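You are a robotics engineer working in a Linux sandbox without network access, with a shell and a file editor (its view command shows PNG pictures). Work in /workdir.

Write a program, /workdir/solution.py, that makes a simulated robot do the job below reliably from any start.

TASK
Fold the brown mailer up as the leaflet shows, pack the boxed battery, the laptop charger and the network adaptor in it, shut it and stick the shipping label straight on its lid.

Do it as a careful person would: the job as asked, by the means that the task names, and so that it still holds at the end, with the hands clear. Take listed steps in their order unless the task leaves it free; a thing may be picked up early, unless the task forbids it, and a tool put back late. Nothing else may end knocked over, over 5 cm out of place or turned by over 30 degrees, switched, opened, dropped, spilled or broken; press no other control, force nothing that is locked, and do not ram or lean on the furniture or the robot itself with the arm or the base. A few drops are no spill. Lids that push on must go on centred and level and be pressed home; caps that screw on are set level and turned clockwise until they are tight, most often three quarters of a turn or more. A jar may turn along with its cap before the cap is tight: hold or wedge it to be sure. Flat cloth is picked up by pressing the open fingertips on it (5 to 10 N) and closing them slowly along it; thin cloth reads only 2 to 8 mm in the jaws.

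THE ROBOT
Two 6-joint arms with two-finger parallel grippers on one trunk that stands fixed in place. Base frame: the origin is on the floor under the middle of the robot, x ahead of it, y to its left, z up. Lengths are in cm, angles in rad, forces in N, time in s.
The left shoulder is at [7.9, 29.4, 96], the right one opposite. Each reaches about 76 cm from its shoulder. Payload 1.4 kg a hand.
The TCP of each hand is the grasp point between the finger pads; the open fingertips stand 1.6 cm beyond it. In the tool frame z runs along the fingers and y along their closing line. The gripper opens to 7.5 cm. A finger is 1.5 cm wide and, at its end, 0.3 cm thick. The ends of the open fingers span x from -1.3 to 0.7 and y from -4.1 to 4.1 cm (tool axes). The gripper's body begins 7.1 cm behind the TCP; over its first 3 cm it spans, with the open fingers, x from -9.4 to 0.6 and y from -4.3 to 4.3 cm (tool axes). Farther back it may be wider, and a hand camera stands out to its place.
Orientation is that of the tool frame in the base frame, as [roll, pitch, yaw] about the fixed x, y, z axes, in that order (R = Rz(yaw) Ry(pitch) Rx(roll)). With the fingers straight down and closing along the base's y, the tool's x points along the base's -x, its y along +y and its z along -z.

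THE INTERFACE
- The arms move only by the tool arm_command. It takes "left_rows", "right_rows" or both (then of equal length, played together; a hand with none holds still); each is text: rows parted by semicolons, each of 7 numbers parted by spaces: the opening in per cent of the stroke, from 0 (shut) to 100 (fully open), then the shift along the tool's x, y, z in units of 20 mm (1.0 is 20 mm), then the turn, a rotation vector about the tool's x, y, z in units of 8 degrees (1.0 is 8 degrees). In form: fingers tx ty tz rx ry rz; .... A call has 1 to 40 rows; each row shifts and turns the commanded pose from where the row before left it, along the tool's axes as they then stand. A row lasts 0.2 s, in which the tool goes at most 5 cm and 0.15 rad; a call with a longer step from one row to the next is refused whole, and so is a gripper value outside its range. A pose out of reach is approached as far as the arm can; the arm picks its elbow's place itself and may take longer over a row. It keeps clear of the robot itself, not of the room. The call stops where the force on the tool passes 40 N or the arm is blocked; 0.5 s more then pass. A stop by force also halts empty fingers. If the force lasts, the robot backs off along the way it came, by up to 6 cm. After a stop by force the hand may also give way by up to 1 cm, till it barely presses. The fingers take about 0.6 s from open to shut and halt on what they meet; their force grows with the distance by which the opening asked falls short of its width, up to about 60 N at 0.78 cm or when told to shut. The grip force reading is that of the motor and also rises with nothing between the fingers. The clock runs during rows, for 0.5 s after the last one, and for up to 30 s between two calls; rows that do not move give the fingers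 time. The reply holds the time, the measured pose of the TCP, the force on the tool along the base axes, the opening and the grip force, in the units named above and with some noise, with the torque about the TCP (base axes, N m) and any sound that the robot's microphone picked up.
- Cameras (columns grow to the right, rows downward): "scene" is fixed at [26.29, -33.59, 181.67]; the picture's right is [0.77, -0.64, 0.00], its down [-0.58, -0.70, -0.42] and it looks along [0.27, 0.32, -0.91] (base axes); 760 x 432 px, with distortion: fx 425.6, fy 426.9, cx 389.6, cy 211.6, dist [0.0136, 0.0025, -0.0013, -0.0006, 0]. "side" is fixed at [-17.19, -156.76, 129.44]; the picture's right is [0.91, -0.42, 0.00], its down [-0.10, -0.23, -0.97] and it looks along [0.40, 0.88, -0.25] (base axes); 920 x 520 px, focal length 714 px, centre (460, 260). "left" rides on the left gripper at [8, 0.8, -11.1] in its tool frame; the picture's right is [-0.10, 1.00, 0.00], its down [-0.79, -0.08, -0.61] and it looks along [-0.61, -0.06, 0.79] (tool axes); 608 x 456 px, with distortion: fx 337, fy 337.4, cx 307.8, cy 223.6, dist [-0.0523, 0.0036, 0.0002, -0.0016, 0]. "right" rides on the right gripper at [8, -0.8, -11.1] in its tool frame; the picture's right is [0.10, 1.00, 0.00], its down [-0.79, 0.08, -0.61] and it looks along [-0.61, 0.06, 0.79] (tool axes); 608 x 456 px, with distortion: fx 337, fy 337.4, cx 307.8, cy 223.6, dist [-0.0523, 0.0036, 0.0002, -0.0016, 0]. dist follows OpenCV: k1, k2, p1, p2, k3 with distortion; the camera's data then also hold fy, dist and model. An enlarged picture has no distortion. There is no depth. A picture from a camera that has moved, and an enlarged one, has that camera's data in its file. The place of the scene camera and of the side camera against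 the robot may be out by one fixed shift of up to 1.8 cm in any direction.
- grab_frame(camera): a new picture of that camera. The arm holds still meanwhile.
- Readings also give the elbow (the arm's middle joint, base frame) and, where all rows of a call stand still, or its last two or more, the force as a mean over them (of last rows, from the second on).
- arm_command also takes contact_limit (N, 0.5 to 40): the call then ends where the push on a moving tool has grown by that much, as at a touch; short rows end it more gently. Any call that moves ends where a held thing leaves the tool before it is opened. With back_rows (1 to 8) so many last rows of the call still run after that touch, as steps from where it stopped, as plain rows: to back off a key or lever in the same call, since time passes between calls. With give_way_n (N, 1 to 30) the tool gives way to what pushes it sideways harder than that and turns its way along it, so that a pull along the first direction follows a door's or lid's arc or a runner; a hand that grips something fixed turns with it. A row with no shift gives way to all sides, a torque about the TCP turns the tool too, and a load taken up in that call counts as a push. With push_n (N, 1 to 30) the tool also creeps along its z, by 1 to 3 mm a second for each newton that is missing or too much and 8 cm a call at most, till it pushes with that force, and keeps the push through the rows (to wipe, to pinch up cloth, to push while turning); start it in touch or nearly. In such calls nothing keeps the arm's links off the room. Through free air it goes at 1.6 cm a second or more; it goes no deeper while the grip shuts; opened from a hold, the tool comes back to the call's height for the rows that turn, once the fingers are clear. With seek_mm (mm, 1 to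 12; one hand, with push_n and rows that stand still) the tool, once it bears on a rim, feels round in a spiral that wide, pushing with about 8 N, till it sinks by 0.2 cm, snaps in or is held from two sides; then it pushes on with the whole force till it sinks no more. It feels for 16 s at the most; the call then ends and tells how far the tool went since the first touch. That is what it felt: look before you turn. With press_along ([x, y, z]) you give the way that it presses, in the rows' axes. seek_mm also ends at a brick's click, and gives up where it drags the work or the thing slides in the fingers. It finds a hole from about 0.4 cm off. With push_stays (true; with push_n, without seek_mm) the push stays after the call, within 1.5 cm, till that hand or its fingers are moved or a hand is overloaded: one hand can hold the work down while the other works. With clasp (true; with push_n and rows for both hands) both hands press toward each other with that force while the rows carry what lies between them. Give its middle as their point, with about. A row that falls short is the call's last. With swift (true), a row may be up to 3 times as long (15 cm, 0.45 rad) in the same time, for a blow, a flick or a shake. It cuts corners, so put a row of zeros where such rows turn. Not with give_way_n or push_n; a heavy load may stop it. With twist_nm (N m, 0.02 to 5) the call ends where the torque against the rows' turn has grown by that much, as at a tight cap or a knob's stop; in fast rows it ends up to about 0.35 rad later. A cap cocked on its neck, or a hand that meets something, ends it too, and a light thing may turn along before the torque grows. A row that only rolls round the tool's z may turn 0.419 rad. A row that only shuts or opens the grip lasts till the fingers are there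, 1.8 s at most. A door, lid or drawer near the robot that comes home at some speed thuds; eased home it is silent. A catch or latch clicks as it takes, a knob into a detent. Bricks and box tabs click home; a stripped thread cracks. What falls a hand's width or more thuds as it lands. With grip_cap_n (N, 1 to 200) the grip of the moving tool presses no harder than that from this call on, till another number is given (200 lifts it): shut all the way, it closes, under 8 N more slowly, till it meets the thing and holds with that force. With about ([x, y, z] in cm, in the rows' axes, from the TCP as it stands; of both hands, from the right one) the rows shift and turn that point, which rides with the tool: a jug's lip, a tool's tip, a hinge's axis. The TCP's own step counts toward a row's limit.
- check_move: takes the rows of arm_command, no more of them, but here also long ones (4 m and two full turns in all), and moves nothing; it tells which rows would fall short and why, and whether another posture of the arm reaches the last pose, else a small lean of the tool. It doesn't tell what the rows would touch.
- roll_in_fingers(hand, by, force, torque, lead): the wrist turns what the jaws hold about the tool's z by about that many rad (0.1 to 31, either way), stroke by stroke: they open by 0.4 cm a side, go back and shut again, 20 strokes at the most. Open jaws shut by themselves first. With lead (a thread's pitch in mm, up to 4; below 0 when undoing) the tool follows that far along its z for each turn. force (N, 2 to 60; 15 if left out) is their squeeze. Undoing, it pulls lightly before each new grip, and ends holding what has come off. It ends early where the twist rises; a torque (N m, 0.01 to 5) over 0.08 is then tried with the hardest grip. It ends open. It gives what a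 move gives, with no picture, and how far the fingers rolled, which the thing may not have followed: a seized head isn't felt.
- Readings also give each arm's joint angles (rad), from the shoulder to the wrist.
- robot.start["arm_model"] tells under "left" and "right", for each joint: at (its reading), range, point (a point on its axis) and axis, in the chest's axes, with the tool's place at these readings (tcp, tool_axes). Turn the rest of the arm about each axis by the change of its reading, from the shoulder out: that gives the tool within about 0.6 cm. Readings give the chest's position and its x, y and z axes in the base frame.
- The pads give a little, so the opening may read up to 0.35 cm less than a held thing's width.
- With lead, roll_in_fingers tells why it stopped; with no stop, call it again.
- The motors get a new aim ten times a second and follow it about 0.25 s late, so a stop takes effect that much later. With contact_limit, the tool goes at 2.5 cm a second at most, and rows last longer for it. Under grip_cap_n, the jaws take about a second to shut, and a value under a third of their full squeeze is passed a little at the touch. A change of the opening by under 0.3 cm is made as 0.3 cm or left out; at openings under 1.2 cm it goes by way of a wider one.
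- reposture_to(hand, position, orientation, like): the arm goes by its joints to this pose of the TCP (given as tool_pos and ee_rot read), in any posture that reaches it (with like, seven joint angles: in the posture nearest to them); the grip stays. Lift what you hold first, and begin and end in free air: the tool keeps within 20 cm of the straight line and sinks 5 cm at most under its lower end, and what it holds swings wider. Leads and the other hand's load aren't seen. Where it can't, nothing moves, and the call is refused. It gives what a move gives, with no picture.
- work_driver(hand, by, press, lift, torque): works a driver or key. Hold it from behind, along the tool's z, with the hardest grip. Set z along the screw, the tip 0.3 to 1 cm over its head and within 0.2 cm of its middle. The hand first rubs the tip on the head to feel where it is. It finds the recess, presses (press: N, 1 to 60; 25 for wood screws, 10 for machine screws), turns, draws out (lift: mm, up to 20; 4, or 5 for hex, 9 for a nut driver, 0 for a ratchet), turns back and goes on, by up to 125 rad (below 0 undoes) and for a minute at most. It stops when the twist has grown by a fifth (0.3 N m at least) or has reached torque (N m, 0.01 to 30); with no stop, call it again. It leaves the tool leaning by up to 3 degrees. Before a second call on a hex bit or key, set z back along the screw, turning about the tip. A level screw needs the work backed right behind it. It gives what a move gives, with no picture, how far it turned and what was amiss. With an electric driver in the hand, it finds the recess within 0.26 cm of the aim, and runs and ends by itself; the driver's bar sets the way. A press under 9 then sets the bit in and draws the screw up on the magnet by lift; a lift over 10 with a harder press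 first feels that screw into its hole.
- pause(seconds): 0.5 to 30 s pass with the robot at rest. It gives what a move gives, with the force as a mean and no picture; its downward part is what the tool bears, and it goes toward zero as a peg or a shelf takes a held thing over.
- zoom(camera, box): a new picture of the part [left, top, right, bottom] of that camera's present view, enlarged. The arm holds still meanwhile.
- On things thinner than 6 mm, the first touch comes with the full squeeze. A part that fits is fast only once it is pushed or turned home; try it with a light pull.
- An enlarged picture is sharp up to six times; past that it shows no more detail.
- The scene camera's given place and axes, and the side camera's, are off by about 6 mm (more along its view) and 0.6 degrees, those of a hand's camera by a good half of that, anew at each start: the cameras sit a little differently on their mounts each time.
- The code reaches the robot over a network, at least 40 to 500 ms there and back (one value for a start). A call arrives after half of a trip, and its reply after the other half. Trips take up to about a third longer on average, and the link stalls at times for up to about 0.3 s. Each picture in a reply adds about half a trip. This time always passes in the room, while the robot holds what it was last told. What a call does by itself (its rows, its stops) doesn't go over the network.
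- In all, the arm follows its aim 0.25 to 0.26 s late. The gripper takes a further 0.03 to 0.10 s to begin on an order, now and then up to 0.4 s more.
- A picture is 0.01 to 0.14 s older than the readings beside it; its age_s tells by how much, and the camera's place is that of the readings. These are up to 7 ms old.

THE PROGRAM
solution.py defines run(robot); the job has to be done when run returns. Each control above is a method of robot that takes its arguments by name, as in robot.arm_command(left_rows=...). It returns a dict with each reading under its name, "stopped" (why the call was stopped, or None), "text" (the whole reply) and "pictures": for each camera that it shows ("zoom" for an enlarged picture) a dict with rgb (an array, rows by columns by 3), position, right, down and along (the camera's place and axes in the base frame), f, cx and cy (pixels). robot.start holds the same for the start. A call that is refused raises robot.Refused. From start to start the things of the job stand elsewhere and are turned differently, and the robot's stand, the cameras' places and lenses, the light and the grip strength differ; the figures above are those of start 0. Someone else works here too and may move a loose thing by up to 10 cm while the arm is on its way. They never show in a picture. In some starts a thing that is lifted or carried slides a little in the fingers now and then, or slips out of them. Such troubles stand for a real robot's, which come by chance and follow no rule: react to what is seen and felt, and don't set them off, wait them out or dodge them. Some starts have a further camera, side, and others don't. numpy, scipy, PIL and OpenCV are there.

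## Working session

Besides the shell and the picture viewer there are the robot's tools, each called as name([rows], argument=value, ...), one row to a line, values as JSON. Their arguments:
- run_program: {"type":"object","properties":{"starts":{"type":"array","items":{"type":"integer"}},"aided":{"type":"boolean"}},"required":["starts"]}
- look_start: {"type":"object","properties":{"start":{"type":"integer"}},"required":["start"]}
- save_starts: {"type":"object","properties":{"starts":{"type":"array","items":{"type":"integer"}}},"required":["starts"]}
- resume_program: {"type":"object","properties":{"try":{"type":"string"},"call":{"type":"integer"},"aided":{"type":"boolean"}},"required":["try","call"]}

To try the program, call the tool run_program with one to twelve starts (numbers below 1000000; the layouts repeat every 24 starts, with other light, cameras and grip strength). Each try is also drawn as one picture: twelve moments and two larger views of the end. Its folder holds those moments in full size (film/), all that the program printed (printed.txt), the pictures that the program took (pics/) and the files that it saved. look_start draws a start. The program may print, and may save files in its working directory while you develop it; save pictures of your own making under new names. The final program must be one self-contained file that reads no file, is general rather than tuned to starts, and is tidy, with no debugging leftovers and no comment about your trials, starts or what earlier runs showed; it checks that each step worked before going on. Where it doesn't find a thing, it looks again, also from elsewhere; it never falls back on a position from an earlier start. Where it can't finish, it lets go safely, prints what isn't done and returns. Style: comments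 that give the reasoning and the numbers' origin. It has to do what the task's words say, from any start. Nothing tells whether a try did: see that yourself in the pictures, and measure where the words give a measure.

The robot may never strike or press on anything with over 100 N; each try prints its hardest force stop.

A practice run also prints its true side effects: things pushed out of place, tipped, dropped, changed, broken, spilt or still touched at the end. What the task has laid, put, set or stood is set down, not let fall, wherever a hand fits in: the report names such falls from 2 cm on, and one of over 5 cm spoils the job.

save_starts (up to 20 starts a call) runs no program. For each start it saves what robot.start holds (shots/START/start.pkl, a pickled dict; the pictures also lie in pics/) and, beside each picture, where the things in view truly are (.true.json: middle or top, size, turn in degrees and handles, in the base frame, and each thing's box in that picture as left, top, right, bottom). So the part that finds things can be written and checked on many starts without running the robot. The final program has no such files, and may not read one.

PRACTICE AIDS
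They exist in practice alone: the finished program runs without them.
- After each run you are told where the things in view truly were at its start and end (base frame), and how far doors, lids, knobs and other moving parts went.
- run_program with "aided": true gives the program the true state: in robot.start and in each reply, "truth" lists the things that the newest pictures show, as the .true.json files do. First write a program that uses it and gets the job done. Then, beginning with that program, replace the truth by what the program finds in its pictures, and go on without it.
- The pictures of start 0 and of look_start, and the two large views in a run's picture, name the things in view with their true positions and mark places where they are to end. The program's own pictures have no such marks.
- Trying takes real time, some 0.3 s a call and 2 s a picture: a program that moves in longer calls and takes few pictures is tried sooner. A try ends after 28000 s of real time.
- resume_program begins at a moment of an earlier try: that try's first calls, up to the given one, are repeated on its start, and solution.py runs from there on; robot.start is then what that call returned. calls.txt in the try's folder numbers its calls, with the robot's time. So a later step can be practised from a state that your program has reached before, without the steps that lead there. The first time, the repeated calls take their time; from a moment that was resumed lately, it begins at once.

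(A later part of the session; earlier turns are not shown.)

```bash
cd /workdir; cat src/56_place.py src/60_fold.py
```

```text
# ---------------------------------------------------------------------------
# Making room: before each step the mailer is brought to a place where the
# hands can do that step, and the items are moved out of their way
# ---------------------------------------------------------------------------
PIVOT = pose(p=(0, 3, 0))  # the blank needs the least room when it turns about this point
NOTCH = np.array([11.9, 12.45, 0.1])  # between a back ear and a wing, where the gap just takes the shut fingertips
NOTCH_MOUTH = np.array([15.5, 12.6, 0.1])


def low_rim(angles):
    rim = rim_of(mailer_parts(pose(), angles))[::2]
    return rim[rim[:, 2] < 9]


def work_balls(B, needs):
    """The arms at the poses that a step needs (pairs of a side and a pose), and their room to the joints' ends."""
    solved = [(side, *solve_arm(side, B @ mirror(side, T))) for side, T in needs]
    return (np.vstack([arm_balls(side, q, hand_balls(side, 20)) for side, q, _ in solved]),
            15 * min(room for _, _, room in solved))


def best_place(cell, needs):
    """The place with the best margins for a step, and what it is worth."""
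    floor, planes, rim = Floor(cell, cell.fixtures()), planes_of(cell.fixtures()), low_rim(cell.angles)

    def worth(B):
        # The front crease has to lie on the table. A finger that starts just off the table would catch on its edge.
        margin = min(floor.gap(apply(B, rim)), floor.inside(apply(B, [(-10, -4.9, 0), (10, -4.9, 0)])) + 1.5)
        if cell.angles["front"] < 10:
            margin = min(margin, abs(floor.inside(apply(B, (0, -12.9, 0)))) + 0.6)
        if margin > 0:
            balls, room = work_balls(B, needs)
            margin = min(margin, room, gap_to_trunk(balls) + 1.5, gaps(balls, planes).min())
        return min(margin, 3) - 0.02 * np.linalg.norm((level(B) - (41, 0, -math.pi / 2)) * (1, 1, 20))

    here = worth(cell.B)
    if here > 2:
        return cell.B, here
    places = [flat_pose(x, y, rad(yaw), TABLE_Z) for x in np.arange(36, 46, 1.5) for y in np.arange(-10, 18, 2.5)
              for yaw in range(-110, -64, 7)]
    best = max(places, key=worth)
    return (cell.B, here) if here > worth(best) - 0.7 else (best, worth(best))


def notches(B, signs, point=NOTCH):
    return {side: apply(B, point * (sign, 1, 1)) for side, sign in zip(SIDES, signs)}


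def slide_path(cell, goal):
    """Closely spaced poses that take the mailer to the goal, past the feeder and the leaflet."""
    floor, rim, flat = Floor(cell, cell.fixtures()), low_rim(cell.angles), cell.angles["front"] < 20
    start, end = level(cell.B @ PIVOT), level(goal @ PIVOT)

    def pose_at(node):
        return flat_pose(*node, TABLE_Z) @ inv(PIVOT)

    def margin(node):
        B = pose_at(node)
        least = min(floor.gap(apply(B, rim)), floor.inside(apply(B, (0, 6 * flat, 0))) - 2)
        if not flat:
            return least
        tips = np.array(list(notches(B, (1, -1)).values()))
        reach = cdist(tips[:, :2], [s[:2] for s in SHOULDER.values()])
        return min(least, floor.inside(tips) - 0.5, floor.gap(tips) - 3,
                   66 - min(reach.diagonal().max(), reach[::-1].diagonal().max()))

    def line(a, b):
        return np.linspace(a, b, math.ceil(np.linalg.norm((b - a)[:2]) / 1.4 + abs(b - a)[2] / 0.09) + 1)[1:]

    turn = wrap(end[2] - start[2])
    for wanted, turn in itertools.product((2.5, 1.2, 0.4), (turn, turn - math.copysign(2 * math.pi, turn))):
        end[2] = start[2] + turn
        tight = [margin(start), margin(end)]

        def free(node):
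            return margin(node) > min(wanted, *(g - 0.6 + 0.1 * np.linalg.norm((node - e) * (1, 1, 15))
                                                for g, e in zip(tight, (start, end))))

        spots = [np.array([x, y, start[2] + turn * t]) for x in range(36, 57, 4) for y in range(-12, 13, 4)
                 for t in np.linspace(0, 1, 2 + int(abs(turn) / 0.7))]
        route = cheapest_route([start, end] + list(filter(free, spots)), (1, 1, 15), lambda a, b: all(map(free, line(a, b))))
        if route:
            return [cell.B] + [pose_at(node) for a, b in zip(route, route[1:]) for node in line(a, b)]
    raise Trouble("there is no room to slide the mailer")


def slide_blank(cell, path):
    """The fingertips of both hands stand in the blank's two notches and take it along, as far as they can reach."""
    best = ((1, 0), None)
    for signs in ((1, -1), (-1, 1)):
        ways = {side: [] for side in SIDES}
        for side, turn in itertools.product(SIDES, (0, 45, -45, 90, -90)):
            rate = cell.rater(side, 0, ["mailer"])
            poses = [reaching(side, notches(B, signs, point)[side], turn)
                     for B, point in [(path[0], NOTCH_MOUTH)] + [(B, NOTCH) for B in path]]
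            ways[side].append((poses, [rate([T]) for T in poses],
                               [arm_balls(side, solve_arm(side, T)[0], hand_balls(side, 0))[::2] for T in poses]))
        for left, right in itertools.product(*ways.values()):
            apart = [gap_between(a, b) - 3 for a, b in zip(left[2], right[2])]
            margins = np.minimum.accumulate(np.min([left[1], right[1], apart], 0))
            count = int((margins > 0.8).sum())
            if (count - 1, margins[count - 1]) > best[0]:
                best = ((count - 1, margins[count - 1]), dict(zip(SIDES, (left[0][:count], right[0][:count]))))
    (count, _), poses = best
    if poses is None:
        raise Trouble("the hands can't reach the blank")
    note("slide", count, len(path), best[0][1])
    for side in SIDES:
        cell.go(side, shifted(poses[side][0], UP * 4), 0)
    if cell.look_down(corners_of(mailer_parts(cell.B, {}))).agreement(mailer_parts(cell.B, {}), "card", 0.7)[1] > 0.5:
        # They bear lightly on the table, or they might ride over the card.
        cell.arms.move_both(lambda s: [shifted(poses[s][0], UP)] + [(T, -2.5 * UP) for T in poses[s][:2]], 5)
        cell.arms.move_both(lambda s: [(T, -2.5 * UP) for T in poses[s][1:] + poses[s][-1:] * 2], 8)
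        cell.B = path[count - 1]
        say(Hand(cell, "right"), "slid")
        outward = {s: unit((poses[s][-1] - poses[OTHER[s]][-1])[:3, 3] * (1, 1, 0)) for s in SIDES}
        cell.arms.move_both(lambda s: [shifted(poses[s][-1], outward[s] * 1.5 + UP * d) for d in (0.3, 5)], 6)
    for side in SIDES:
        cell.go_home(side)


def slide_by_wall(cell, path, side):
    hand = Hand(cell, side)
    pinch(hand)
    held = on_front_wall(88)
    cell.arms.move(side, [B @ mirror(side, shifted(held, UP * 0.2)) for B in path + path[-1:] * 2], 8)
    cell.B = path[-1]
    hand.move([(held, -15 * UP)])


def make_room(cell, needs, holder=None):
    for _ in range(12):
        goal, worth = best_place(cell, needs)
        note("place", pp(cell.B), "->", pp(goal), "%.1f" % worth)
        path = [goal] if goal is cell.B else slide_path(cell, goal)
        balls = work_balls(goal, needs)[0]
        swept = [(slab, B @ T) for B in path for slab, T in mailer_parts(pose(), cell.angles) if T[2, 3] < 9]
        busy = Floor(cell, swept, balls[balls[:, 2] - balls[:, 3] < TABLE_Z + 3.5])
        in_the_way = [name for name, T in cell.items.items() if busy.gap(rim_of(item_parts(name, T))) < 1.2]
        try:
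            if in_the_way:
                unpinch(cell)
                # The ends of the blank and the hands that fold them will need this much.
                wanted = Floor(cell, [(block(68, 32, 1), goal), (block(40, 30, 1), goal @ pose(p=Y * 15))])
                name = max(in_the_way, key=lambda name: len(pick_options(cell, name, cell.items[name])) > 0)
                note("aside", name, pp(cell.items[name]))
                put_aside(cell, name, busy, wanted)
                locate(cell, name)
                continue
            if goal is cell.B:
                return
            if cell.angles["front"] < 20:
                slide_blank(cell, path)
            else:
                slide_by_wall(cell, path, cell.pinching or holder or "left")
        except Trouble as trouble:
            note("again", trouble)
            cell.back_off()
            for name in set(ITEM_SIZES) - set(cell.packed):
                locate(cell, name)
        inspect(cell, [])
    raise Trouble("could not make room for the hands")


# ---------------------------------------------------------------------------
# Leaflet step 2: the front and back walls
# ---------------------------------------------------------------------------
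HOLD_BACK_WALL = tool((2, 8, 0.3), (-35, 10, 10))
HOLD_MIDDLE = tool((1, 0, 0.3), (-11, 3, 17))
HOLD_END = tool((7, 0.5, 0.3), (-35, 8, 80))
HOLD_INNER_WALL = tool((20.5, 0, 0.3), (-40, 0, 90))
FRONT_LEANS = {0: (-16, 35, 90), 90: (-22, 40, 90)}
FRONT_UP = Fold("front", "front", (5, -10.5, -0.5), FRONT_LEANS, 26)
FRONT_OVER = Fold("front", "front", (-4, -10.9, -0.5), FRONT_LEANS, 24)
# The back wall is raised by the flap's edge, with the side of a finger 2.8 cm above its tip.
BACK_UP = Fold("back", "flap", (8.7, 24.5, -0.9), {12: (-42, 34, -15), 60: (-62, 22, -15), 100: (-55, 5, -15)},
               28, tip=np.array([0.3, 0, -1.2]))


def at_front_edge(angle, radius=17.02):
    """An open finger's pad against the front edge, which swings about the back crease."""
    return one_finger((4, 4.9 - radius * math.cos(rad(angle)), radius * math.sin(rad(angle)) + 0.05), (0, 8, 90), 40, -Y)


def crack(hand):
    """No finger gets under flat card, but a rubber pad pressed against its edge lifts it by friction.
    That bends the back crease, after which the front edge stays clear of the table."""
    def push(angle):
        return rot(-X * rad(angle)) @ (0, 6, 2)

    before = at_front_edge(0, 17.9)
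    for _ in range(3):
        hand.go(shifted(before, UP * 3), 40, margin=1.5)
        hand.move([before, (before, -2.5 * UP), (at_front_edge(0), (0, 7, -2.5))], 3)
        say(hand, "edge")
        hand.move([(at_front_edge(a), push(a)) for a in range(3, 46, 3)], 8)
        say(hand, "45")
        # If the edge has slipped off the pad, nothing stands against the push.
        held = np.linalg.norm(hand.lag()) < 1.5
        hand.move([at_front_edge(45), at_front_edge(25, 19), at_front_edge(12, 20)], 8)
        if held:
            return


def raise_front(cell, hand, count):
    holder = hand.other
    holder.press(HOLD_BACK_WALL, 20)
    crack(hand)
    before = tool((5, -13.8, 0.5), FRONT_LEANS[0])
    hand.move([shifted(before, UP * 2.5), before], 8, 0)
    hand.move([shifted(before, Y * 3.2)], 4)
    holder.draw_off(UP * 4)
    holder.move([shifted(HOLD_MIDDLE, UP * 5), shifted(HOLD_MIDDLE, UP * 1.5)])
    holder.move([HOLD_MIDDLE, (HOLD_MIDDLE, -20 * UP)], 4)
    say(hand, "under")
    hand.move(FRONT_UP.sweep((5, 0.5), (30, 1.2), (60, 1)), 5)
    FRONT_UP.lead(hand, 60, 90, ([0], [1]))
    say(hand, "apex")
    hand.move(FRONT_UP.sweep((90, 1), (35, 0)), 10)
    cell.angles.update(front=45, back=12)
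    hand.leave((2, -3, 3))
    holder.draw_off(UP * 3)
    holder.press(HOLD_END, 20, above=3)


def raise_back(cell, hand, count):
    hand.other.press(HOLD_END, 20, above=3) if hand.other.aim[2, 3] > 6 else None
    first = BACK_UP.pose(9)
    hand.go(shifted(first, (4, 0, 3)), 0)
    hand.move([shifted(first, X * 4), first], 5)
    hand.move(BACK_UP.sweep((9, 0), (30, 1), (70, 1)), 11)
    say(hand, "apex", BACK_UP.tip)
    hand.move(BACK_UP.sweep((70, 1), (33, 0)))
    cell.angles["back"] = 36
    hand.leave(X * 7)
    hand.other.draw_off((3, 0, 3))
    hand.other.press(HOLD_INNER_WALL, 25, 100, 3)


def behind_lid(back, lid, panel, point, lean, moment, drag=0.0):
    F = panel_frames({"back": back, "lid": lid})[panel]
    return tool(apply(F, (*point, -0.5)), lean), (F[:3, 2] - drag * F[:3, 1]) * moment / (point[1] - 4.9)


# Past upright the lid would take the bend in place of the back crease, so the finger slides down to the wall.
BACK_OVER = [behind_lid(*row) for row in (
    (104, 10, "flap", (6.5, 23.5), (-42, -8, -15), 30), (112, 8, "lid", (6, 19.5), (-37, -12, -15), 30, 0.4),
    (122, 4, "lid", (5, 15), (-33, -12, -15), 30, 0.4), (131, 0, "back", (3, 11.6), (-28, -12, -15), 30, 0.4),
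    (138, 0, "back", (3, 11.4), (-28, -8, -15), 50), (144, 0, "back", (3, 11.4), (-28, -4, -15), 90))]
BACK_EASED = [behind_lid(*row) for row in (
    (130, 0, "back", (3, 11.4), (-28, -8, -15), 20), (112, 0, "lid", (5, 15), (-33, -12, -15), 10),
    (95, 0, "flap", (6.5, 23.5), (-42, -8, -15), 3), (70, 0, "flap", (8, 23.5), (-55, 0, -15), 0))]


def get_behind_lid(cell, hand):
    """Come in from the side, behind the leaning lid; gives the angle at which the finger then stands."""
    angle = min(cell.angles["back"] + cell.angles["lid"] * 0.6 - 10, 70)
    hand.go(shifted(BACK_UP.pose(angle), X * 7), 0)
    hand.move([BACK_UP.pose(angle)], 10)
    return angle


def hold_inner_wall(holder):
    if np.linalg.norm(holder.aim - HOLD_INNER_WALL) > 3:
        holder.press(HOLD_INNER_WALL, 25, 100)


def overbend_back(cell, hand, count):
    hold_inner_wall(hand.other)
    angle = get_behind_lid(cell, hand)
    hand.move(BACK_UP.sweep((angle, 0), (90, 1), (105, 1)))
    hand.move(BACK_OVER, 8)
    cell.arms.wait(4)  # a crease goes on yielding for some seconds
    say(hand, "apex")
    hand.move(BACK_EASED, 12)
    cell.angles.update(back=80, lid=2)
    hand.leave(X * 10)


def overbend_front(cell, hand, count):
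    hold_inner_wall(hand.other)
    angle = max(cell.angles["front"] - 25, 10)
    hand.go(shifted(FRONT_OVER.pose(angle), (0, -2.5, 1)), 0, margin=1.5)
    hand.move(FRONT_OVER.sweep((angle, 0), (90, 1), (133, 1.3)), 12)
    hand.move(FRONT_OVER.sweep((133, 1.3), (143, 3.3)), 8)
    cell.arms.wait(4)
    say(hand, "apex")
    hand.move(FRONT_OVER.sweep((143, 2), (70, 0)))
    cell.angles["front"] = 82
    hand.leave((0, -2, 5))


def wall_needs(side):
    return ([(side, T) for T in (at_front_edge(0, 17.9), FRONT_UP.pose(0), shifted(BACK_UP.pose(9), X * 4),
                                 BACK_UP.pose(35), FRONT_OVER.pose(20), BACK_OVER[-1][0])]
            + [(OTHER[side], T) for T in (HOLD_BACK_WALL, HOLD_END, HOLD_INNER_WALL)])


def place_blank(cell):
    side = max(SIDES, key=lambda s: best_place(cell, wall_needs(s))[1])
    make_room(cell, wall_needs(side))
    cell.worker = side


def fold_walls(cell):
    hand = Hand(cell, cell.worker)
    fold_until(cell, "raise the front wall", dict(front=28, back=4), [], lambda n: raise_front(cell, hand, n))
    fold_until(cell, "raise the back wall", dict(back=24), ["lid"], lambda n: raise_back(cell, hand, n))
    fold_until(cell, "set the back wall", dict(back=66, lid=-20), ["flap"], lambda n: overbend_back(cell, hand, n))
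    fold_until(cell, "set the front wall", dict(front=70), [], lambda n: overbend_front(cell, hand, n))
    hand.other.leave(UP * 4)


# ---------------------------------------------------------------------------
# Leaflet steps 3 to 5: ears, outer walls, inner walls. One hand holds the
# mailer by its front wall, which also keeps that wall upright.
# ---------------------------------------------------------------------------
def on_front_wall(angle):
    return tool(on_panel("front", (6, -9.1, 0), {"front": angle}), rot(X * rad(90 - angle)) @ axes(-20, 0, 90))


def pinch(hand, force=15):
    cell = hand.cell
    if cell.pinching == hand.side:
        return
    unpinch(cell)
    T = on_front_wall(cell.angles["front"])
    hand.go(shifted(T, (1, -0.5, 6)), 55, margin=1.5)
    hand.move([T], 10)
    hand.set_opening(0, 4, grip_cap_n=200)
    cell.pinching = hand.side
    if not 0.1 < cell.arms.width(hand.side) < 0.5:
        raise Trouble("the front wall is not between the fingers")
    hand.move([(on_front_wall(88), -force * UP)])
    cell.angles["front"] = 88


def unpinch(cell):
    if cell.pinching:
        hand, cell.pinching = Hand(cell, cell.pinching), None
        hand.move([hand.aim])
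        hand.set_opening(45)
        hand.leave((1, -0.5, 6))
        inspect(cell, ["front"])


def ear_fold(wall, angles):
    y, lean = (-6.8, (-58, 15, -10)) if wall == "front" else (6.8, (-55, 35, -30))
    return Fold("right %s ear" % wall, "right %s ear" % wall, (13.1, y, -0.6), {0: lean}, 9,
                {name: angles[name] for name in ("front", "back")})


def fold_ear(cell, hand, wall, count):
    pinch(hand.other)
    name = hand.own(wall + " ear")
    fold, first = ear_fold(wall, cell.angles), min(cell.angles[name] - 25, 45)
    hand.go(shifted(fold.pose(first), (3, 0, 1)), 0, margin=1.5)
    hand.move(fold.sweep((first, 0), (first + 45, 1), (90, 1)), 6)
    # The back wall is not held, and leans back under the push.
    fold.rest["back"] = min(fold.rest["back"], 70)
    hand.move(fold.sweep((90, 1), (138, 1 + 0.5 * count)), 6)
    cell.arms.wait(3)
    say(hand, "apex")
    hand.move(fold.sweep((138, 1), (65, 0)), 10)
    cell.angles[name] = 78
    hand.draw_off((6, 0, 3))


def fold_ears(cell, hand):
    least = {hand.own(wall + " ear"): 60 for wall in ("front", "back")}

    def attempt(count):
        for wall in ("front", "back"):
            if cell.angles[hand.own(wall + " ear")] < 60:
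                fold_ear(cell, hand, wall, count)
        cell.go_home(hand.side)

    make_room(cell, end_needs(hand.side), hand.other.side)
    fold_until(cell, "fold in the %s ears" % hand.side, least, ["back"], attempt)


def behind_end_wall(outer, roll, y, lean=(-52, 20, -8), force=0.0, opening=0):
    """The outer finger on the outside of the inner wall, near its end; roll is the bend of the two top creases."""
    F = panel_frames({"right outer": outer, "right top": roll / 2, "right inner": roll / 2})["right inner"]
    point = apply(F, (np.interp(roll, (10, 60), (23.3, 22.6)), y, -0.5))
    point[2] = max(point[2], 0.5)
    return one_finger(point, lean, opening, X), F[:3, 2] * force, opening


def raise_end_wall(cell, hand, count):
    """The holding hand lifts the whole mailer a little, so that a finger gets under the flat wall."""
    holder, under = hand.other, behind_end_wall(0, 0, -2)[0]
    pinch(holder)
    hand.go(shifted(under, (4, 0, 3)), 0, margin=1.5)
    hand.move([shifted(under, X * 4)], 8)
    held = holder.aim
    holder.move([held, shifted(held, UP * (3.8 + count))], 6)
    hand.move([under], 10)
    holder.move([held, (held, -15 * UP)], 5)
    say(hand, "under")
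    hand.move([behind_end_wall(a, 0, -2, force=1.3) for a in range(5, 96, 10)], 8)
    cell.arms.wait(2)
    say(hand, "apex")
    hand.move([behind_end_wall(a, 0, -2) for a in range(85, 24, -10)])
    cell.angles[hand.own("outer")] = 36
    hand.leave((4, 0, 1))


def straighten_back(cell, hand, count):
    pinch(hand.other)
    angle = get_behind_lid(cell, hand)
    hand.move(BACK_UP.sweep((angle, 0), (96 + 8 * count, 0.6)))
    say(hand, "apex", BACK_UP.tip)
    hand.move(BACK_UP.sweep((96, 0.5), (72, 0)))
    cell.angles["back"] = 80
    hand.leave(X * 10)


def astride_end_wall(angle, reach, push=(0, 0, 0), opening=None, tx=0):
    """One finger outside the upright outer wall, the other on the inner wall, which hangs from its top
    at an angle below level, at some reach from there."""
    x, _, z = np.array([9.63, 0, 7.45]) + rot(-Y * rad(angle)) @ (-reach, 0, 0.15)
    opening = opening or (10.47 - x) / STROKE
    return one_finger((x, 2.5, z), (tx, 40, 0), opening, -X), push, opening


def roll_end_wall(cell, hand, count):
    pinch(hand.other)
    first = max(cell.angles[hand.own("outer")] - 18, 8)
    start = behind_end_wall(first, 0, 0.8, (-52, 28, -8))[0]
    hand.go(shifted(start, (4, 0, 0.5)), 0, margin=1.5)
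    hand.move([start] + [behind_end_wall(a, 0, 0.8, (-52, 28, -8)) for a in np.linspace(first, max(first, 40), 4)]
              + [behind_end_wall(a, 5, 0.8, (-52, 23.5 + a / 10, -8), 1.3) for a in range(55, 96, 10)], 10)
    # The fingers open as they roll the inner wall over, so that one of them stays outside the outer wall.
    hand.move([behind_end_wall(90, roll, np.interp(roll, (10, 90), (0.8, 2)),
                               between(roll, (10, 90), [(-52, 33, -8), (-20, 38, 0)]), 2.5, min(100, (roll - 10) * 2.5))
               for roll in range(10, 101, 10)], 6)
    hand.move([astride_end_wall(*row) for row in (
        (15, 4.5, (0, 0, -3), 80, -10), (25, 4.4, (-1, 0, -4), 67), (45, 4.6, (-2, 0, -4)),
        (58, 5, (-2, 0, -3)), (70, 5, (-1, 0, -2)), (80, 4.9), (90, 4.9))], 3)
    hand.set_opening(0, 4)
    shut = cell.arms.width(hand.side)
    say(hand, "shut")
    # The tab drops into its slot once the wall's top is pressed down (by the palm) and the walls are squeezed.
    T = astride_end_wall(90, 5.2)[0]
    hand.move([T] * 3, opening=22)
    cell.arms.clicked, snug = False, (shut + 0.06) / STROKE
    for force, opening in ((5, 22), (5, snug), (28, snug), (28, 22), (28, shut / STROKE), (28, 22), (32, snug), (32, snug - 2)):
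        hand.move([(T, wrench(T, -force * UP, np.array([0.3, 0, -7.0])))] * 2, opening=opening)
        if cell.arms.clicked:
            break
    say(hand, "locked %s" % force)
    hand.set_opening(22)
    hand.move([T])
    hand.set_opening(40, 2)
    cell.angles.update({hand.own(part): 90 for part in ("outer", "top", "inner", "front ear", "back ear")}, back=87)
    hand.leave(T[:3, 2] * -9)


def end_needs(side):
    return [(OTHER[side], on_front_wall(88))] + [(side, T) for T in (
        shifted(ear_fold("front", UPRIGHT).pose(-25), (3, 0, 1)), shifted(ear_fold("back", UPRIGHT).pose(-25), (3, 0, 1)),
        shifted(behind_end_wall(0, 0, -2)[0], X * 4), shifted(behind_end_wall(15, 0, 0.8, (-52, 28, -8))[0], X * 4),
        astride_end_wall(90, 5)[0])]


def raise_end(cell, hand):
    make_room(cell, end_needs(hand.side), hand.other.side)
    fold_until(cell, "raise the %s wall" % hand.side, {hand.own("outer"): 18}, ["back"], lambda n: raise_end_wall(cell, hand, n))


def roll_end(cell, hand):
    make_room(cell, end_needs(hand.side), hand.other.side)
    if cell.angles["back"] < 76:
        fold_until(cell, "straighten the back wall", dict(back=72), ["lid"], lambda n: straighten_back(cell, hand, n))
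    fold_until(cell, "lock the %s wall" % hand.side, {hand.own("outer"): 84, hand.own("inner"): 70},
               [hand.own("top"), "back"], lambda n: roll_end_wall(cell, hand, n))
```

```bash
cd /workdir; cat exp/a.py exp/dbg.py exp/trk.py exp/l.py; cat src/80_label.py; cat build.py
```

```text
L_,R_=(lambda c:Hand(c,'left')),(lambda c:Hand(c,'right'))
def d_take(c):
    c.grip=take_label(c); v=c.look_from('right'); t=TR['shipping label']; H=c.arms.at('right')
    log('  held',c.grip,apply(inv(H)@DEV['G'],t['centre']),t['tilt'],'dyaw %.1f'%(t['yaw']-math.degrees(yaw_of(c.label))))
    pickle.dump(dict(view=dump(c,v,'right'),at=H,t=t,gauge=DEV['G'],L=c.label),open('label_%04d.pkl'%c.robot.n,'wb'))
def d_stick(c):
    P=c.B@LABEL_PLACE; stick_label(c,*c.grip,P); press_label(c,P); c.go_home('right'); inspect(c,['lid']); t=TR['shipping label']
    log('  label',apply(inv(true_box())@DEV['G'],t['centre']),'%.1f'%(t['yaw']-TR['brown mailer']['yaw']),t['tilt'],np.array(t['foot_top_z'])-74)
STEPS=[('cal',d_cal),('place',place_blank),('walls',fold_walls),('ears1',lambda c:fold_ears(c,L_(c))),('ears2',lambda c:fold_ears(c,R_(c))),
 ('up1',lambda c:raise_end(c,R_(c))),('up2',lambda c:raise_end(c,L_(c))),('roll1',lambda c:roll_end(c,L_(c))),('roll2',lambda c:roll_end(c,R_(c))),
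 ('bend',open_wide),('pack1',lambda c:pack(c,'battery')),('pack2',lambda c:pack(c,'charger')),('pack3',lambda c:pack(c,'adaptor')),('close',close_up),('take',d_take),('stick',d_stick)]
def run(robot):
    DEV['hands']=2
    c=steps_run(robot,STEPS)
    if not hasattr(c,'grip'):
        try: c.back_off(); d_take(c)
        except Exception as e: log('FAIL take',repr(e) if isinstance(e,Trouble) else traceback.format_exc()[-500:])
import pickle,base64,builtins,time,traceback,zlib
np.set_printoptions(precision=1,suppress=True,linewidth=220)
def log(*a):
    with open('log.txt','a') as f: builtins.print(*a,file=f)
def print(*a): builtins.print(*a); log('PRINT',*a)
RESUME={}
TR={}; TRN={}
NAMES={'battery':'boxed battery','charger':'laptop charger','adaptor':'network adaptor','label':'shipping label'}
LONG={n:{'front':'front wall','back':'back wall','flap':'tuck flap'}.get(n,n.replace('outer','outer wall').replace('inner','inner wall').replace(' top',' wall top').replace('wing','lid wing')) for n in CREASES}
class Counting:
    def __init__(s,robot): s._r=robot; s.n=0; s.start=robot.start; s.Refused=robot.Refused; s.pics=0; s.note(robot.start)
    def note(s,r):
        for t in r.get('truth',()):
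            n=t['name'].replace('brown mailer ',''); TR[n]=t; TRN[n]=s.n
    def __getattr__(s,name):
        f=getattr(s._r,name)
        def g(**k):
            r=f(**k); s.n+=1; s.note(r); s.pics+=name in('zoom','grab_frame'); s.last=r
            m=re.search('heard[^\n]*',r['text'])
            if m: log('   ',s.n,m.group(0)[:40])
            if r.get('stopped') and 'left the tool' not in r['stopped']: log('   STOP',s.n,r['stopped'][:110])
            m=re.search('[^\n]*short[^\n]*',r['text'])
            if m: log('   SHORT',s.n,m.group(0)[:160])
            return r
        return g
DEV={'G':np.eye(4)}
def true_pose_of(n,z=74.):
    t=TR[NAMES.get(n,n)]; return DEV['G']@flat_pose(*t['centre'][:2],rad(t['yaw']),z)
def true_box(): return true_pose_of('brown mailer')
def true_angles():
    A={n:TR[LONG[n]]['now'] for n in CREASES if LONG[n] in TR}; Bt=inv(DEV['G'])@true_box()
    for w,sg in (('front',-1),('back',1)):
        best=TRN.get(LONG[w],-1)
        for sd,k in (('left',-1),('right',1)):
            n='%s %s ear'%(sd,w)
            if TRN.get(n,-1)>best and TRN[n]==TRN['brown mailer']:
                best=TRN[n]; a=np.array(TR[n]['axis'])@Bt[:3,:3]*(-k)*sg; A[w]=math.degrees(math.atan2(a[2],a[1]*sg))
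        if w=='back' and TRN.get('lid',-1)>best and TRN['lid']==TRN['brown mailer']:
            p=apply(inv(Bt),TR['lid']['pivot']); A[w]=math.degrees(math.atan2(p[2]-.15,p[1]-4.9))
    return A
def perr(T,U,m=360):
    d=inv(U)@T; return '%.1f %.1f %.1f'%(d[0,3],d[1,3],(math.degrees(yaw_of(d))+m/2)%m-m/2)
def pp(T): return '%.1f %.1f %.0f'%(T[0,3],T[1,3],math.degrees(yaw_of(T)))
def short(n): return ''.join(w[0] for w in n.split())+('l' if n=='flap' else '')
def angs(A): return ' '.join('%s%.0f'%(short(n),v) for n,v in A.items() if abs(v)>2)
def felt(arms,side):
    q=solve_arm(side,arms.reading(side))[0]; tq=(solve_arm(side,arms.cmd[side])[0]-q)*STIFFNESS; w=1/np.array([.3,.3,.3,.07,.07,.07])
    return np.linalg.lstsq(jacobian(side,q)[:3].T*w[:,None],tq*w,rcond=None)[0]
def say(hand,tag='',tip=TIP):
    c,side=hand.cell,hand.side; a=c.arms; Rb=c.B[:3,:3]*((1,1,1) if side=='right' else (-1,1,1)); A=true_angles() if TR else {}
    if TR and DEV.get('peek',0): c.robot.grab_frame(camera='scene'); A=true_angles()
    log('   ',tag,side[0],apply(hand.at,tip),'lag',hand.lag(tip),'F',(felt(a,side)@Rb).round(),'w%.2f'%a.width(side),*(['|',perr(true_box(),c.B),TR['brown mailer']['tilt'] or '',angs(A)] if TR and DEV.get('peek',0) else []))
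def note(*a): log('  ',*a)
def signature(r): return (round(r['clock'],1),)+tuple(np.round(r['left_tool_pos'],1))
def save_state(c,done):
    d={k:v for k,v in c.__dict__.items() if k not in('robot','arms','overhead','rng')}; a={k:v for k,v in c.arms.__dict__.items() if k not in('robot','reply')}
    a['cal']={s:k.x for s,k in a['cal'].items()}; d['leaflet']=[(s.outline,T) for s,T in c.leaflet]
    o={k:getattr(c.overhead,k) for k in('T','f','c','size')}
    pickle.dump(dict(cell=d,arms=a,over=o,done=done,n=c.robot.n,TR=TR,TRN=TRN,DEV=DEV,pos=c.arms.reply['left_tool_pos']+c.arms.reply['right_tool_pos']),open('state_%s.pkl'%done,'wb'))
def steps_run(robot,steps):
    robot=Counting(robot); first=0; names=[n for n,_ in steps]
    pos=np.array(robot.start.get('left_tool_pos',[0]*3)+robot.start.get('right_tool_pos',[0]*3))
    sts=[pickle.loads(zlib.decompress(base64.b64decode(b))) for b in RESUME.values()] if robot.start.get('clock',1)>0.5 else []
    if sts:
        st=min(sts,key=lambda s:np.abs(pos-s['pos']).sum()); c=Cell.__new__(Cell); c.__dict__.update(st['cell']); c.robot=robot; [c.__dict__.setdefault(k,v) for k,v in dict(packed=[],pinching=None,holding=None).items()]; c.rng=np.random.default_rng(0)
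        c.leaflet=[(Slab(o,30),T) for o,T in c.leaflet]; c.overhead=View.__new__(View); c.overhead.__dict__.update(st['over'])
        a=c.arms=Arms.__new__(Arms); a.__dict__.update(st['arms']); a.robot=robot; a.reply=robot.start; a.cal={s:Calibration(s,x) for s,x in a.cal.items()}
        robot.n=st['n']; TR.update(st['TR']); TRN.update(st['TRN']); DEV.update(st['DEV']); first=names.index(st['done'])+1
    else: c=Cell(robot)
    DEV['t0']=time.process_time()
    for n,f in steps[first:]:
        try: f(c)
        except Exception as e:
            log('FAIL',n,repr(e) if isinstance(e,Trouble) else traceback.format_exc()[-700:]); break
        c.arms.wait(.5); save_state(c,n)
        log('==',n,'n%d t%.0f p%d cpu%.0f'%(robot.n,c.arms.reply['clock'],robot.pics,time.process_time()-DEV['t0']),pp(c.B),angs(true_angles()) if TR else '')
    return c
def d_cal(c):
    look_round(c); e=calibrate(c); log('  cal max',round(max(np.median(x) for x in e),2),len(e))
    if TR:
        DEV['G']=c.B@inv(true_box()); log('  gauge',perr(c.B,inv(DEV['G'])@c.B))
    v=c.look_down(); find_table(c,v); L=find_label(c.look_down(square_round(c.label,14)),c.label[:2,3],5); c.label=c.label if L is None else L
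    for n in ITEM_SIZES: locate(c,n)
    if TR: log('  edge %.1f'%c.table[0],*['%s %s;'%(n[0],perr(T,true_pose_of(n),180)) for n,T in c.items.items()],perr(c.label,true_pose_of('label')))
def watch(cell, side, eye, target):
    gap, best = cell.clearance(side, 0), (1.5, None)
    eye, target = apply(cell.B, [np.multiply(eye, (1 if side == "right" else -1, 1, 1)), target])
    for roll in np.radians(np.arange(0, 360, 20)):
        R = frame(target - eye, UP) @ rot(UP * roll) @ rot(Y * rad(22))
        T = pose(R, eye - R @ (8, 0, -11.1))
        q, room = solve_arm(side, T)
        worth = min(15 * room, gap(q) - 2, 4) + 0.3 * abs(math.cos(roll))
        if room > 0.1 and worth > best[0]: best = (worth, T)
    if best[1] is None: return None
    cell.go(side, best[1], 0, margin=3, speed=25)
    return cell.look_from(side)
def free_hands(cell): return [s for s in SIDES if not cell.arms.push[s].any() and cell.pinching!=s and cell.holding!=s]
def dump(cell,v,cam):
    p=cell.robot.last['pictures']; p=dict(p.get('zoom') or p[cam]); p['rgb']=cv2.imencode('.png',p['rgb'])[1]
    return dict(cam=cam,pic=p,T=v.T,clear=np.packbits(v.clear>0))
def inspect(cell, creases):
    for s in free_hands(cell): cell.go_home(s)
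    v=cell.look_down(square_round(cell.B@pose(p=(0,5,4)),29)); out=[dump(cell,v,'scene')]
    if DEV.get('hands',1) and creases:
        for s in free_hands(cell):
            for eye in ((36,-6,24),(17,-17,33))[:DEV.get('hands',1)]:
                v=watch(cell,s,eye,(0,3,7))
                if v is not None: out.append(dump(cell,v,s))
            cell.go_home(s)
    B,A=true_box(),true_angles()
    pickle.dump(dict(views=out,B0=cell.B,A0=dict(cell.angles),creases=list(creases),B=B,A=A,age={n:cell.robot.n-TRN.get(LONG[n],0) for n in CREASES},pinching=cell.pinching,packed=list(cell.packed),tilt=TR['brown mailer']['tilt']),open('ins_%04d.pkl'%cell.robot.n,'wb'))
    log('  see',perr(B,cell.B),TR['brown mailer']['tilt'] or '',' '.join('%s%.0f'%(short(n),A.get(n,-99)) for n in CREASES if n in creases or abs(A.get(n,0)-cell.angles[n])>6))
    cell.B=B; cell.angles.update({n:A[n] for n in A if cell.robot.n-TRN.get(LONG[n],0)<14 or n in('front','back')})
def item_in_box(name):
    t=TR[NAMES[name]]; return '%s %s y%.0f t%.0f'%(name,apply(inv(true_box())@DEV['G'],t['centre']),(t['yaw']-TR['brown mailer']['yaw']+90)%180-90,t['tilt'])
def check_load(cell,name,side,G):
    v=cell.look_from(side); t=TR[NAMES[name]]; d=apply(inv(cell.arms.at(side)@inv(G))@DEV['G'],t['centre'])-UP*ITEM_SIZES[name][2]/2
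    log('  load',d,t['tilt']); pickle.dump(dict(view=dump(cell,v,side),name=name,side=side,G=G,at=cell.arms.at(side),t=t,gauge=DEV['G'],B=cell.B,A=cell.angles),open('load_%04d.pkl'%cell.robot.n,'wb'))
def check_packed(cell,name,side):
    v=cell.look_from(side); log('  packed',item_in_box(name)); pickle.dump(dict(view=dump(cell,v,side),name=name,side=side,t=TR[NAMES[name]],gauge=DEV['G'],B=cell.B,A=cell.angles),open('packed_%04d.pkl'%cell.robot.n,'wb'))
def pinch_pose(pitch,x,depth,skew):
    bent=about(np.array([0,PEEL_EDGE,0]),-X*rad(pitch)); y=-3.8+depth
    return bent@about(np.array([x,y,0]),UP*rad(skew))@tool((x,y,0),(0,90,90))
def lab():
    t=TR['shipping label']; return '%s y%.0f t%.0f %s'%(t['centre'],t['yaw'],t['tilt'],t['foot_top_z'])
class Done(Exception): pass
def d_lab(c):
    arms=c.arms; L=true_pose_of('label',LABEL_Z); c.label=L
    c.go('right',L@on_label(30,0,0)@pose(p=(2,0,-7)),45)
    v=c.look_from('right'); L=find_label(v,L[:2,3],2); V=lambda *f:L[:3,:3]@np.array(f,float)
    def rep(tag):
        c.robot.grab_frame(camera='right'); log(tag,apply(inv(L)@arms.at('right'),TIP),arms.width('right'),lab())
        if TR['shipping label']['tilt']>3 or abs(TR['shipping label']['yaw']+115)>3: raise Trouble('free')
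    def come(x,d,p=15,skew=0):
        T=L@pinch_pose(p,x,d,skew); arms.move('right',[T@pose(p=-UP*3),T],5,30); return T,arms.settle('right')
    def leave(T,push):
        arms.move('right',[(T,push)]*2); arms.move('right',[(T,push)]*3,opening=30); arms.move('right',[T@pose(p=-UP*3)],5)
    for test in TESTS:
        if test in('up','back'):
            T,push=come(0.2,2.1); F=V(0,0,8) if test=='up' else V(0,-4,2)
            arms.move('right',[(T,push+F*k/5,0) for k in range(1,6)]+[(T,push+F,0)]*2,5,0,grip_cap_n=200); rep(test)
        if test=='cap':
            T,push=come(0.2,2.1); arms.set_opening('right',0,5,grip_cap_n=200)
            for cap in (8,3,200,1,200):
                arms.move('right',[(T,push+V(0,0,3))]*5,5,0,grip_cap_n=cap); rep(cap)
        if test=='shake':
            T,push=come(0.2,2.1); arms.set_opening('right',0,5,grip_cap_n=200)
            for d in ((1,0,0),(0,1,0),(0,0,1)):
                arms.play({'right':[(shifted(T,V(*d)*s),np.r_[push+V(0,0,3),0,0,0],0) for s in (1.5,-1.5)*3+(0,)]}); rep(d)
        if test=='slide':
            T,push=come(-1.5,1.2); arms.set_opening('right',0,8,grip_cap_n=2)
            for x in (-.5,.5,1.5,2.5,3.5):
                T=L@pinch_pose(15,x,1.2,0); arms.move('right',[(T,push+V(0,0,2))]*2,2); rep(x)
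        if isinstance(test,tuple):
            x,d,p,sk=test; P=lambda p,a:L@pinch_pose(p,x,d-.7,a)@pose(p=(0,0,.7))
            T=P(10,sk[0]); arms.move('right',[T@pose(p=-UP*3),T],5,25); push=arms.settle('right'); arms.set_opening('right',0,5,grip_cap_n=200); out=[str(apply(inv(L)@arms.at('right'),TIP))]
            for a in sk:
                arms.move('right',[(P(p,a),push+V(0,0,4))]*2,4); tip=apply(inv(L)@arms.at('right'),TIP); out.append('%s%.2f'%(tip,arms.width('right')))
                if tip[2]>2.3: break
            log(test,*out); rep(a); T=P(p,a); arms.move('right',[(T,push)]*2); arms.move('right',[(T,push)]*3,opening=25); arms.move('right',[T@pose(p=-UP*3)],5); continue
        leave(T,push)
TESTS=[(.1,1.2,10,(22,22)),(.1,.9,10,(22,22)),(.4,.9,10,(0,0)),(1,1.3,10,(-10,0,10,20,30)),(.7,1.1,10,(25,15,5,-5,-15)),(.3,1.3,10,(0,8,16,24,32))]
def run(robot): steps_run(robot,[('cal',d_cal),('lab',d_lab)])


# ---------------------------------------------------------------------------
# Leaflet step 10: the label
# ---------------------------------------------------------------------------
PEEL_EDGE = -1.27  # in the label's frame; the label juts out by 2.5 cm
LABEL_PLACE = pose(p=(1.5, 0, 7.45))  # on the lid, as the leaflet draws it


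def on_label(pitch, x, skew):
    """The pads at the label's free strip, which they bend up by the pitch; they may be skewed in their own plane."""
    bent = about(np.array([0, PEEL_EDGE, 0]), -X * rad(pitch))
    return bent @ about(np.array([x, PEEL_EDGE - 1.5, 0]), UP * rad(skew)) @ tool((x, PEEL_EDGE - 0.8, 0), (0, 90, 90))


def take_label(cell):
    arms = cell.arms
    view = cell.look_down(square_round(cell.label, 14))
    L = find_label(view, cell.label[:2, 3], 5)
    L = cell.label = cell.label if L is None else L
    rate = cell.rater("right", 36, ["label"])

    def worth(skew):
        return min(2, rate([L @ on_label(30, 0, skew + d) @ pose(p=-UP * 2) for d in (-10, 20)])) - 0.02 * abs(skew)

    skew = max(range(-40, 11, 5), key=worth)
    cell.go("right", L @ on_label(30, 0, skew) @ pose(p=(2, 0, -7)), 36)
    seen = find_label(cell.look_from("right"), L[:2, 3], 2)
    note("label", skew, "%.1f" % worth(skew), perr(L, true_pose_of("label")), seen is not None and perr(seen, true_pose_of("label")))
    L = L if seen is None else seen
    for x in (0.7, 0.4, 0.1, -0.2, -0.5, -0.8):
        first = L @ on_label(30, x, skew + TWIST[0])
        arms.move("right", [first @ pose(p=-UP * 1.5), first], 5)
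        push = arms.settle("right")
        arms.set_opening("right", 0, 5, grip_cap_n=200)
        for twist in TWIST[1:]:
            arms.move("right", [(L @ on_label(30, x, skew + twist), push + UP * 3)] * 2, 5)
            tip = apply(inv(L) @ arms.at("right"), TIP)
            note("  twist", x, twist, tip, arms.width("right"))
            if tip[2] > 1.5:
                arms.move("right", [shifted(L @ on_label(30, x, skew), L[:3, :3] @ (0, -2, 7))], 6)
                return x, skew
        arms.move("right", [L @ on_label(30, x, skew)] * 3, opening=36)
    raise Trouble("the label does not come off")


TWIST = (-10, 0, 10, 20)


def stick_label(cell, x, skew, place):
    arms = cell.arms
    cell.go("right", shifted(place @ on_label(30, x, skew), UP * 6), speed=12, margin=6)
    arms.move("right", [shifted(place @ on_label(30, x, skew), UP * 1.5)], 5)
    push = arms.settle("right")
    arms.move("right", [(shifted(place @ on_label(pitch, x, skew), UP * 0.3), push) for pitch in (30, 40, 50, 58)], 4)
    T = place @ on_label(58, x, skew)
    arms.move("right", [(T, push), (T, -7 * UP)], 3)
    arms.wait(2)
    off = shifted(T, T[:3, 1] * np.sign(T[2, 1]) * 0.4)
    arms.move("right", [T, (off, None, 14), off, off])
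    arms.move("right", [off @ pose(p=-UP * 5)], 3)


def press_label(cell, place):
    for x, y in itertools.product((0, -2.5, 2.5), (2.5, 0, -2.6)):
        T = place @ tool((x, y, 0), (-15, 10, 45))
        cell.arms.move("right", [shifted(T, UP * 2), T, (T, -9 * UP), (T, -9 * UP), T, shifted(T, UP * 2)], 8, 0)
import sys,glob,base64,pickle,zlib
txt=''.join(open(p).read() for p in sorted(glob.glob('/workdir/src/*.py')))
open('/workdir/dev/lib.py','w').write(txt)
for e in sys.argv[1:]:
    if ':' in e:
        r,s=e.split(':'); r,*k=r.split('.'); d=glob.glob('/workdir/runs/%03d_start%s'%(int(r),k[0] if k else '*'))[0]; b=open(f'{d}/state_{s}.pkl','rb').read()
        txt+='\nRESUME[%r]=%r\n'%(e,base64.b64encode(zlib.compress(b))); print('resume',d.split('/')[-1],'call',pickle.loads(b)['n'])
    else: txt+='\n\n'+open(e).read()
open('/workdir/solution.py','w').write(txt); compile(txt,'s','exec')
```

```bash
cd /workdir; cat dev/log; for s in 0 3 5 12 18 21; do echo "--- $s"; grep -v "^ *$" runs/094_start$s/log.txt | sed -n '/== cal/,/== place/p' | cut -c1-150 | head -32; done
```

```text
#!/bin/bash
# log [width] [grep pattern] [run]
cd /workdir; r=${3:-$(ls runs | sort | tail -1 | cut -d_ -f1)}
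for d in $(ls -d runs/${r}_* | sort -t t -k3 -n); do echo "## $(basename $d)"; cat $d/log.txt | grep -E -e "${2:-.}" | sed 's/  */ /g; s/\[ /[/g; s/ \]/]/g; s/\. / /g; s/\.\]/]/g' | cut -c1-${1:-200}; done
--- 0
== cal n74 t111 p31 cpu7 46.9 -0.5 -62 
   place 46.9 -0.5 -62 -> 40.5 0.0 -89 3.0
   aside battery 57.3 28.4 120
    grip battery l [18.6 22.9  0.8] lag [ 0.  -0.1 -0.1] F [-0.  0. -0.] w5.59
   place 46.9 -0.5 -62 -> 40.5 0.0 -89 3.0
   slide 11 11 4.021097066343439
   STOP 91 stopped in row 6 (right hand): the force on the tool passed its limit at 40 N (the readings are from after the
   again stopped in row 6 (right hand): the force on the tool passed its limit at 40 N (the readings are from after the stop); the commanded pose is n
  see 0.0 0.0 0.0  
   place 46.9 -0.5 -62 -> 40.5 0.0 -89 3.0
   slide 11 11 4.021097066343439
   STOP 118 stopped in row 5 (right hand): the force on the tool passed its limit at 40 N (the readings are from after the
   again stopped in row 5 (right hand): the force on the tool passed its limit at 40 N (the readings are from after the stop); the commanded pose is n
  see 0.0 0.0 0.0  
   place 46.9 -0.5 -62 -> 40.5 0.0 -89 3.0
   slide 11 11 4.021097066343439
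    slid r [11.7 13.8 -0.1] lag [ 0.2 -1.3  0.2] F [ 0. -2. -1.] w0.00
  see -0.8 0.4 6.1  
   place 40.9 0.8 -83 -> 40.9 0.8 -83 2.9
== place n151 t249 p55 cpu15 40.9 0.8 -83 
--- 3
== cal n61 t105 p24 cpu6 42.5 2.7 -99 
   place 42.5 2.7 -99 -> 40.5 0.0 -89 3.0
   slide 6 6 5.311006051473441
   STOP 65 stopped in row 6 (left hand): the force on the tool passed its limit at 40 N (the readings are from after the 
   again stopped in row 6 (left hand): the force on the tool passed its limit at 40 N (the readings are from after the stop); the commanded pose is no
  see 0.0 0.0 0.0  
   place 42.5 2.7 -99 -> 40.5 0.0 -89 3.0
   slide 6 6 5.311006051473441
    slid r [12.8 11.9 -0. ] lag [-0.9  0.6  0.1] F [-2.  1. -3.] w0.00
  see -0.6 -0.2 -4.0  
   place 40.3 0.6 -93 -> 40.3 0.6 -93 2.7
== place n87 t162 p31 cpu9 40.3 0.6 -93 
--- 5
== cal n72 t117 p31 cpu7 44.1 1.1 -82 
   place 44.1 1.1 -82 -> 40.5 0.0 -89 3.0
   slide 6 6 5.311006051473441
    slid r [11.9 13.6 -0.1] lag [-0.  -1.2  0.2] F [-0. -2. -1.] w0.00
  see -0.8 0.5 3.4  
   place 41.0 0.8 -86 -> 40.5 0.0 -89 3.0
   slide 3 3 5.311006051473441
    slid r [12.1 13.1 -0.1] lag [-0.2 -0.7  0.2] F [-0. -1. -1.] w0.00
  see -0.6 0.4 3.4  
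   place 40.9 0.6 -86 -> 40.5 0.0 -89 3.0
   slide 3 3 5.311006051473394
    slid r [12.6 13.3 -0.1] lag [-0.7 -0.9  0.2] F [-1. -1. -2.] w0.00
  see -0.5 0.2 3.4  
   place 40.7 0.5 -86 -> 40.5 0.0 -89 3.0
   slide 3 3 5.311006051473441
    slid r [12.5 12.9 -0.1] lag [-0.6 -0.5  0.2] F [-1. -1. -2.] w0.00
  see -0.5 0.2 3.4  
   place 40.7 0.5 -86 -> 40.5 0.0 -89 3.0
   slide 3 3 5.311006051473441
    slid r [12.4 12.9 -0.1] lag [-0.5 -0.4  0.2] F [-1. -1. -2.] w0.00
  see -0.5 0.2 3.4  
   place 40.7 0.5 -86 -> 40.5 0.0 -89 3.0
   slide 3 3 5.311006051473441
    slid r [12.9 13.1 -0.1] lag [-1.  -0.7  0.2] F [-2. -1. -2.] w0.00
  see -0.5 0.2 3.4  
   place 40.7 0.5 -86 -> 40.5 0.0 -89 3.0
   slide 3 3 5.311006051473441
    slid r [12.7 13.  -0.1] lag [-0.8 -0.5  0.2] F [-1. -1. -2.] w0.00
  see -0.4 0.1 3.4  
   place 40.6 0.4 -86 -> 40.6 0.4 -86 2.2
== place n136 t303 p45 cpu17 40.6 0.4 -86 
--- 12
== cal n74 t121 p31 cpu7 52.1 8.6 109 
   place 52.1 8.6 109 -> 40.5 0.0 -89 3.0
   aside battery 66.5 26.9 177
    grip battery l [-12.9 -19.5   0.8] lag [-0.1  0.1 -0.1] F [ 0. -1. -1.] w5.58
   place 52.1 8.6 109 -> 40.5 0.0 -89 3.0
   aside charger 49.2 35.3 151
    grip charger l [-26.5  -6.4   0.8] lag [-0.1  0.  -0.1] F [-0. -0. -1.] w4.39
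   place 52.1 8.6 109 -> 40.5 0.0 -89 3.0
   slide 24 41 0.9486369767988374
    slid r [-5.  15.3 -0.3] lag [-6.9 -2.8  0.4] F [-16.  -5. -18.] w0.00
   STOP 117 stopped in row 3 (right hand): the force on the tool passed its limit at 40 N (the readings are from after the
   SHORT 117 left hand out of reach, approached as far as the arm can: row 2 (row 2: the arm would meet the other arm; short by 1.1 cm and 0.017 rad)
   again stopped in row 3 (right hand): the force on the tool passed its limit at 40 N (the readings are from after the stop); the commanded pose is n
   SHORT 121 left hand out of reach, approached as far as the arm can: row 3 (row 3: the arm would meet the other arm; short by 1.1 cm and 0.0 rad)
   SHORT 125 left hand out of reach, approached as far as the arm can: row 1 (row 1: the arm would meet the other arm; short by 0.5 cm and 0.0 rad)
   SHORT 129 left hand out of reach, approached as far as the arm can: row 1 (row 1: the arm would meet the other arm; short by 0.4 cm and 0.0 rad)
  see -2.0 -0.2 -15.0  
   place 47.3 6.6 -173 -> 40.5 0.0 -89 3.0
   slide 22 22 1.8212869272473142
    slid r [12.8 11.  -0.3] lag [-0.9  1.5  0.4] F [-1.  2. -4.] w0.00
  see -3.6 7.9 -32.7  
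   place 48.3 3.8 -122 -> 40.5 0.0 -89 3.0
   slide 13 13 3.70118784642879
    slid r [13.6 11.3 -0.2] lag [-1.7  1.2  0.3] F [-2.  1. -2.] w0.00
  see 0.2 0.8 -6.7  
   place 41.3 -0.2 -96 -> 41.3 -0.2 -96 2.3
== place n167 t302 p52 cpu17 41.3 -0.2 -96 
--- 18
== cal n79 t110 p35 cpu7 46.2 -20.8 -16 
   place 46.2 -20.8 -16 -> 42.0 -5.0 -96 2.9
   aside battery 40.8 26.0 168
    grip battery l [17.4 43.8  0.6] lag [-0.2  0.1  0.1] F [ 0. -0.  0.] w5.57
   place 46.2 -20.8 -16 -> 42.0 -5.0 -96 2.9
   aside charger 30.1 10.7 158
    grip charger l [25.1 26.6  0.6] lag [-0.3 -0.1  0.1] F [-0.  0.  0.] w4.38
   place 46.2 -20.8 -16 -> 42.0 -5.0 -96 2.9
   aside adaptor 39.0 -41.2 65
   again the adaptor is not where it was
  see -0.0 -0.0 0.0  
   place 46.2 -20.8 -16 -> 42.0 -5.0 -96 2.9
   slide 27 27 3.921069617894612
    slid r [13.1 12.6  0.3] lag [-1.2 -0.2 -0.2] F [-2. -0. -3.] w0.00
  see 9.2 3.2 24.1  
   place 44.2 -14.5 -72 -> 42.0 -5.0 -96 2.9
   slide 12 12 5.111360356210071
    slid r [12.1 14.4  0.4] lag [-0.2 -1.9 -0.3] F [-0. -2. -2.] w0.00
  see 8.5 2.5 24.1  
   place 43.6 -13.7 -72 -> 42.0 -5.0 -96 2.9
   slide 12 12 5.071333648342366
    slid r [12.2 15.1  0.4] lag [-0.3 -2.7 -0.3] F [-1. -3. -1.] w0.00
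  see 6.8 1.8 24.1  
   place 43.0 -11.9 -72 -> 42.0 -5.0 -96 2.9
   slide 10 10 5.046038972454738
    slid r [12.3 13.7  0.1] lag [-0.4 -1.3  0. ] F [-1. -2. -1.] w0.00
  see 2.0 -1.1 9.1  
   place 40.7 -6.8 -87 -> 40.7 -6.8 -87 2.1
== place n172 t318 p59 cpu16 40.7 -6.8 -87 
--- 21
== cal n61 t117 p24 cpu6 43.7 -4.9 -94 
   place 43.7 -4.9 -94 -> 43.5 0.0 -82 2.9
   slide 8 8 5.046038972454691
    slid r [14.1 11.4  0.2] lag [-2.2  1.1 -0.1] F [-3.  2. -5.] w0.00
  see 2.1 0.2 -6.5  
   place 44.0 -2.0 -89 -> 43.5 0.0 -82 2.9
   slide 4 4 5.3200055059463605
    slid r [16.2 11.   0.3] lag [-4.3  1.5 -0.2] F [-6.  3. -6.] w0.00
  see 2.0 0.2 -6.5  
   place 44.0 -1.9 -89 -> 43.5 0.0 -82 2.9
   slide 4 4 5.3200055059463605
    slid r [16.3 11.   0.3] lag [-4.4  1.4 -0.2] F [-6.  3. -6.] w0.00
  see 2.0 0.2 -6.5  
   place 44.0 -1.9 -89 -> 43.5 0.0 -82 2.9
   slide 4 4 5.3200055059463605
    slid r [16.6 11.1  0.3] lag [-4.7  1.4 -0.2] F [-6.  3. -6.] w0.00
  see 1.7 0.1 -5.5  
   place 43.9 -1.7 -88 -> 43.9 -1.7 -88 2.1
== place n98 t230 p32 cpu10 43.9 -1.7 -88 
```

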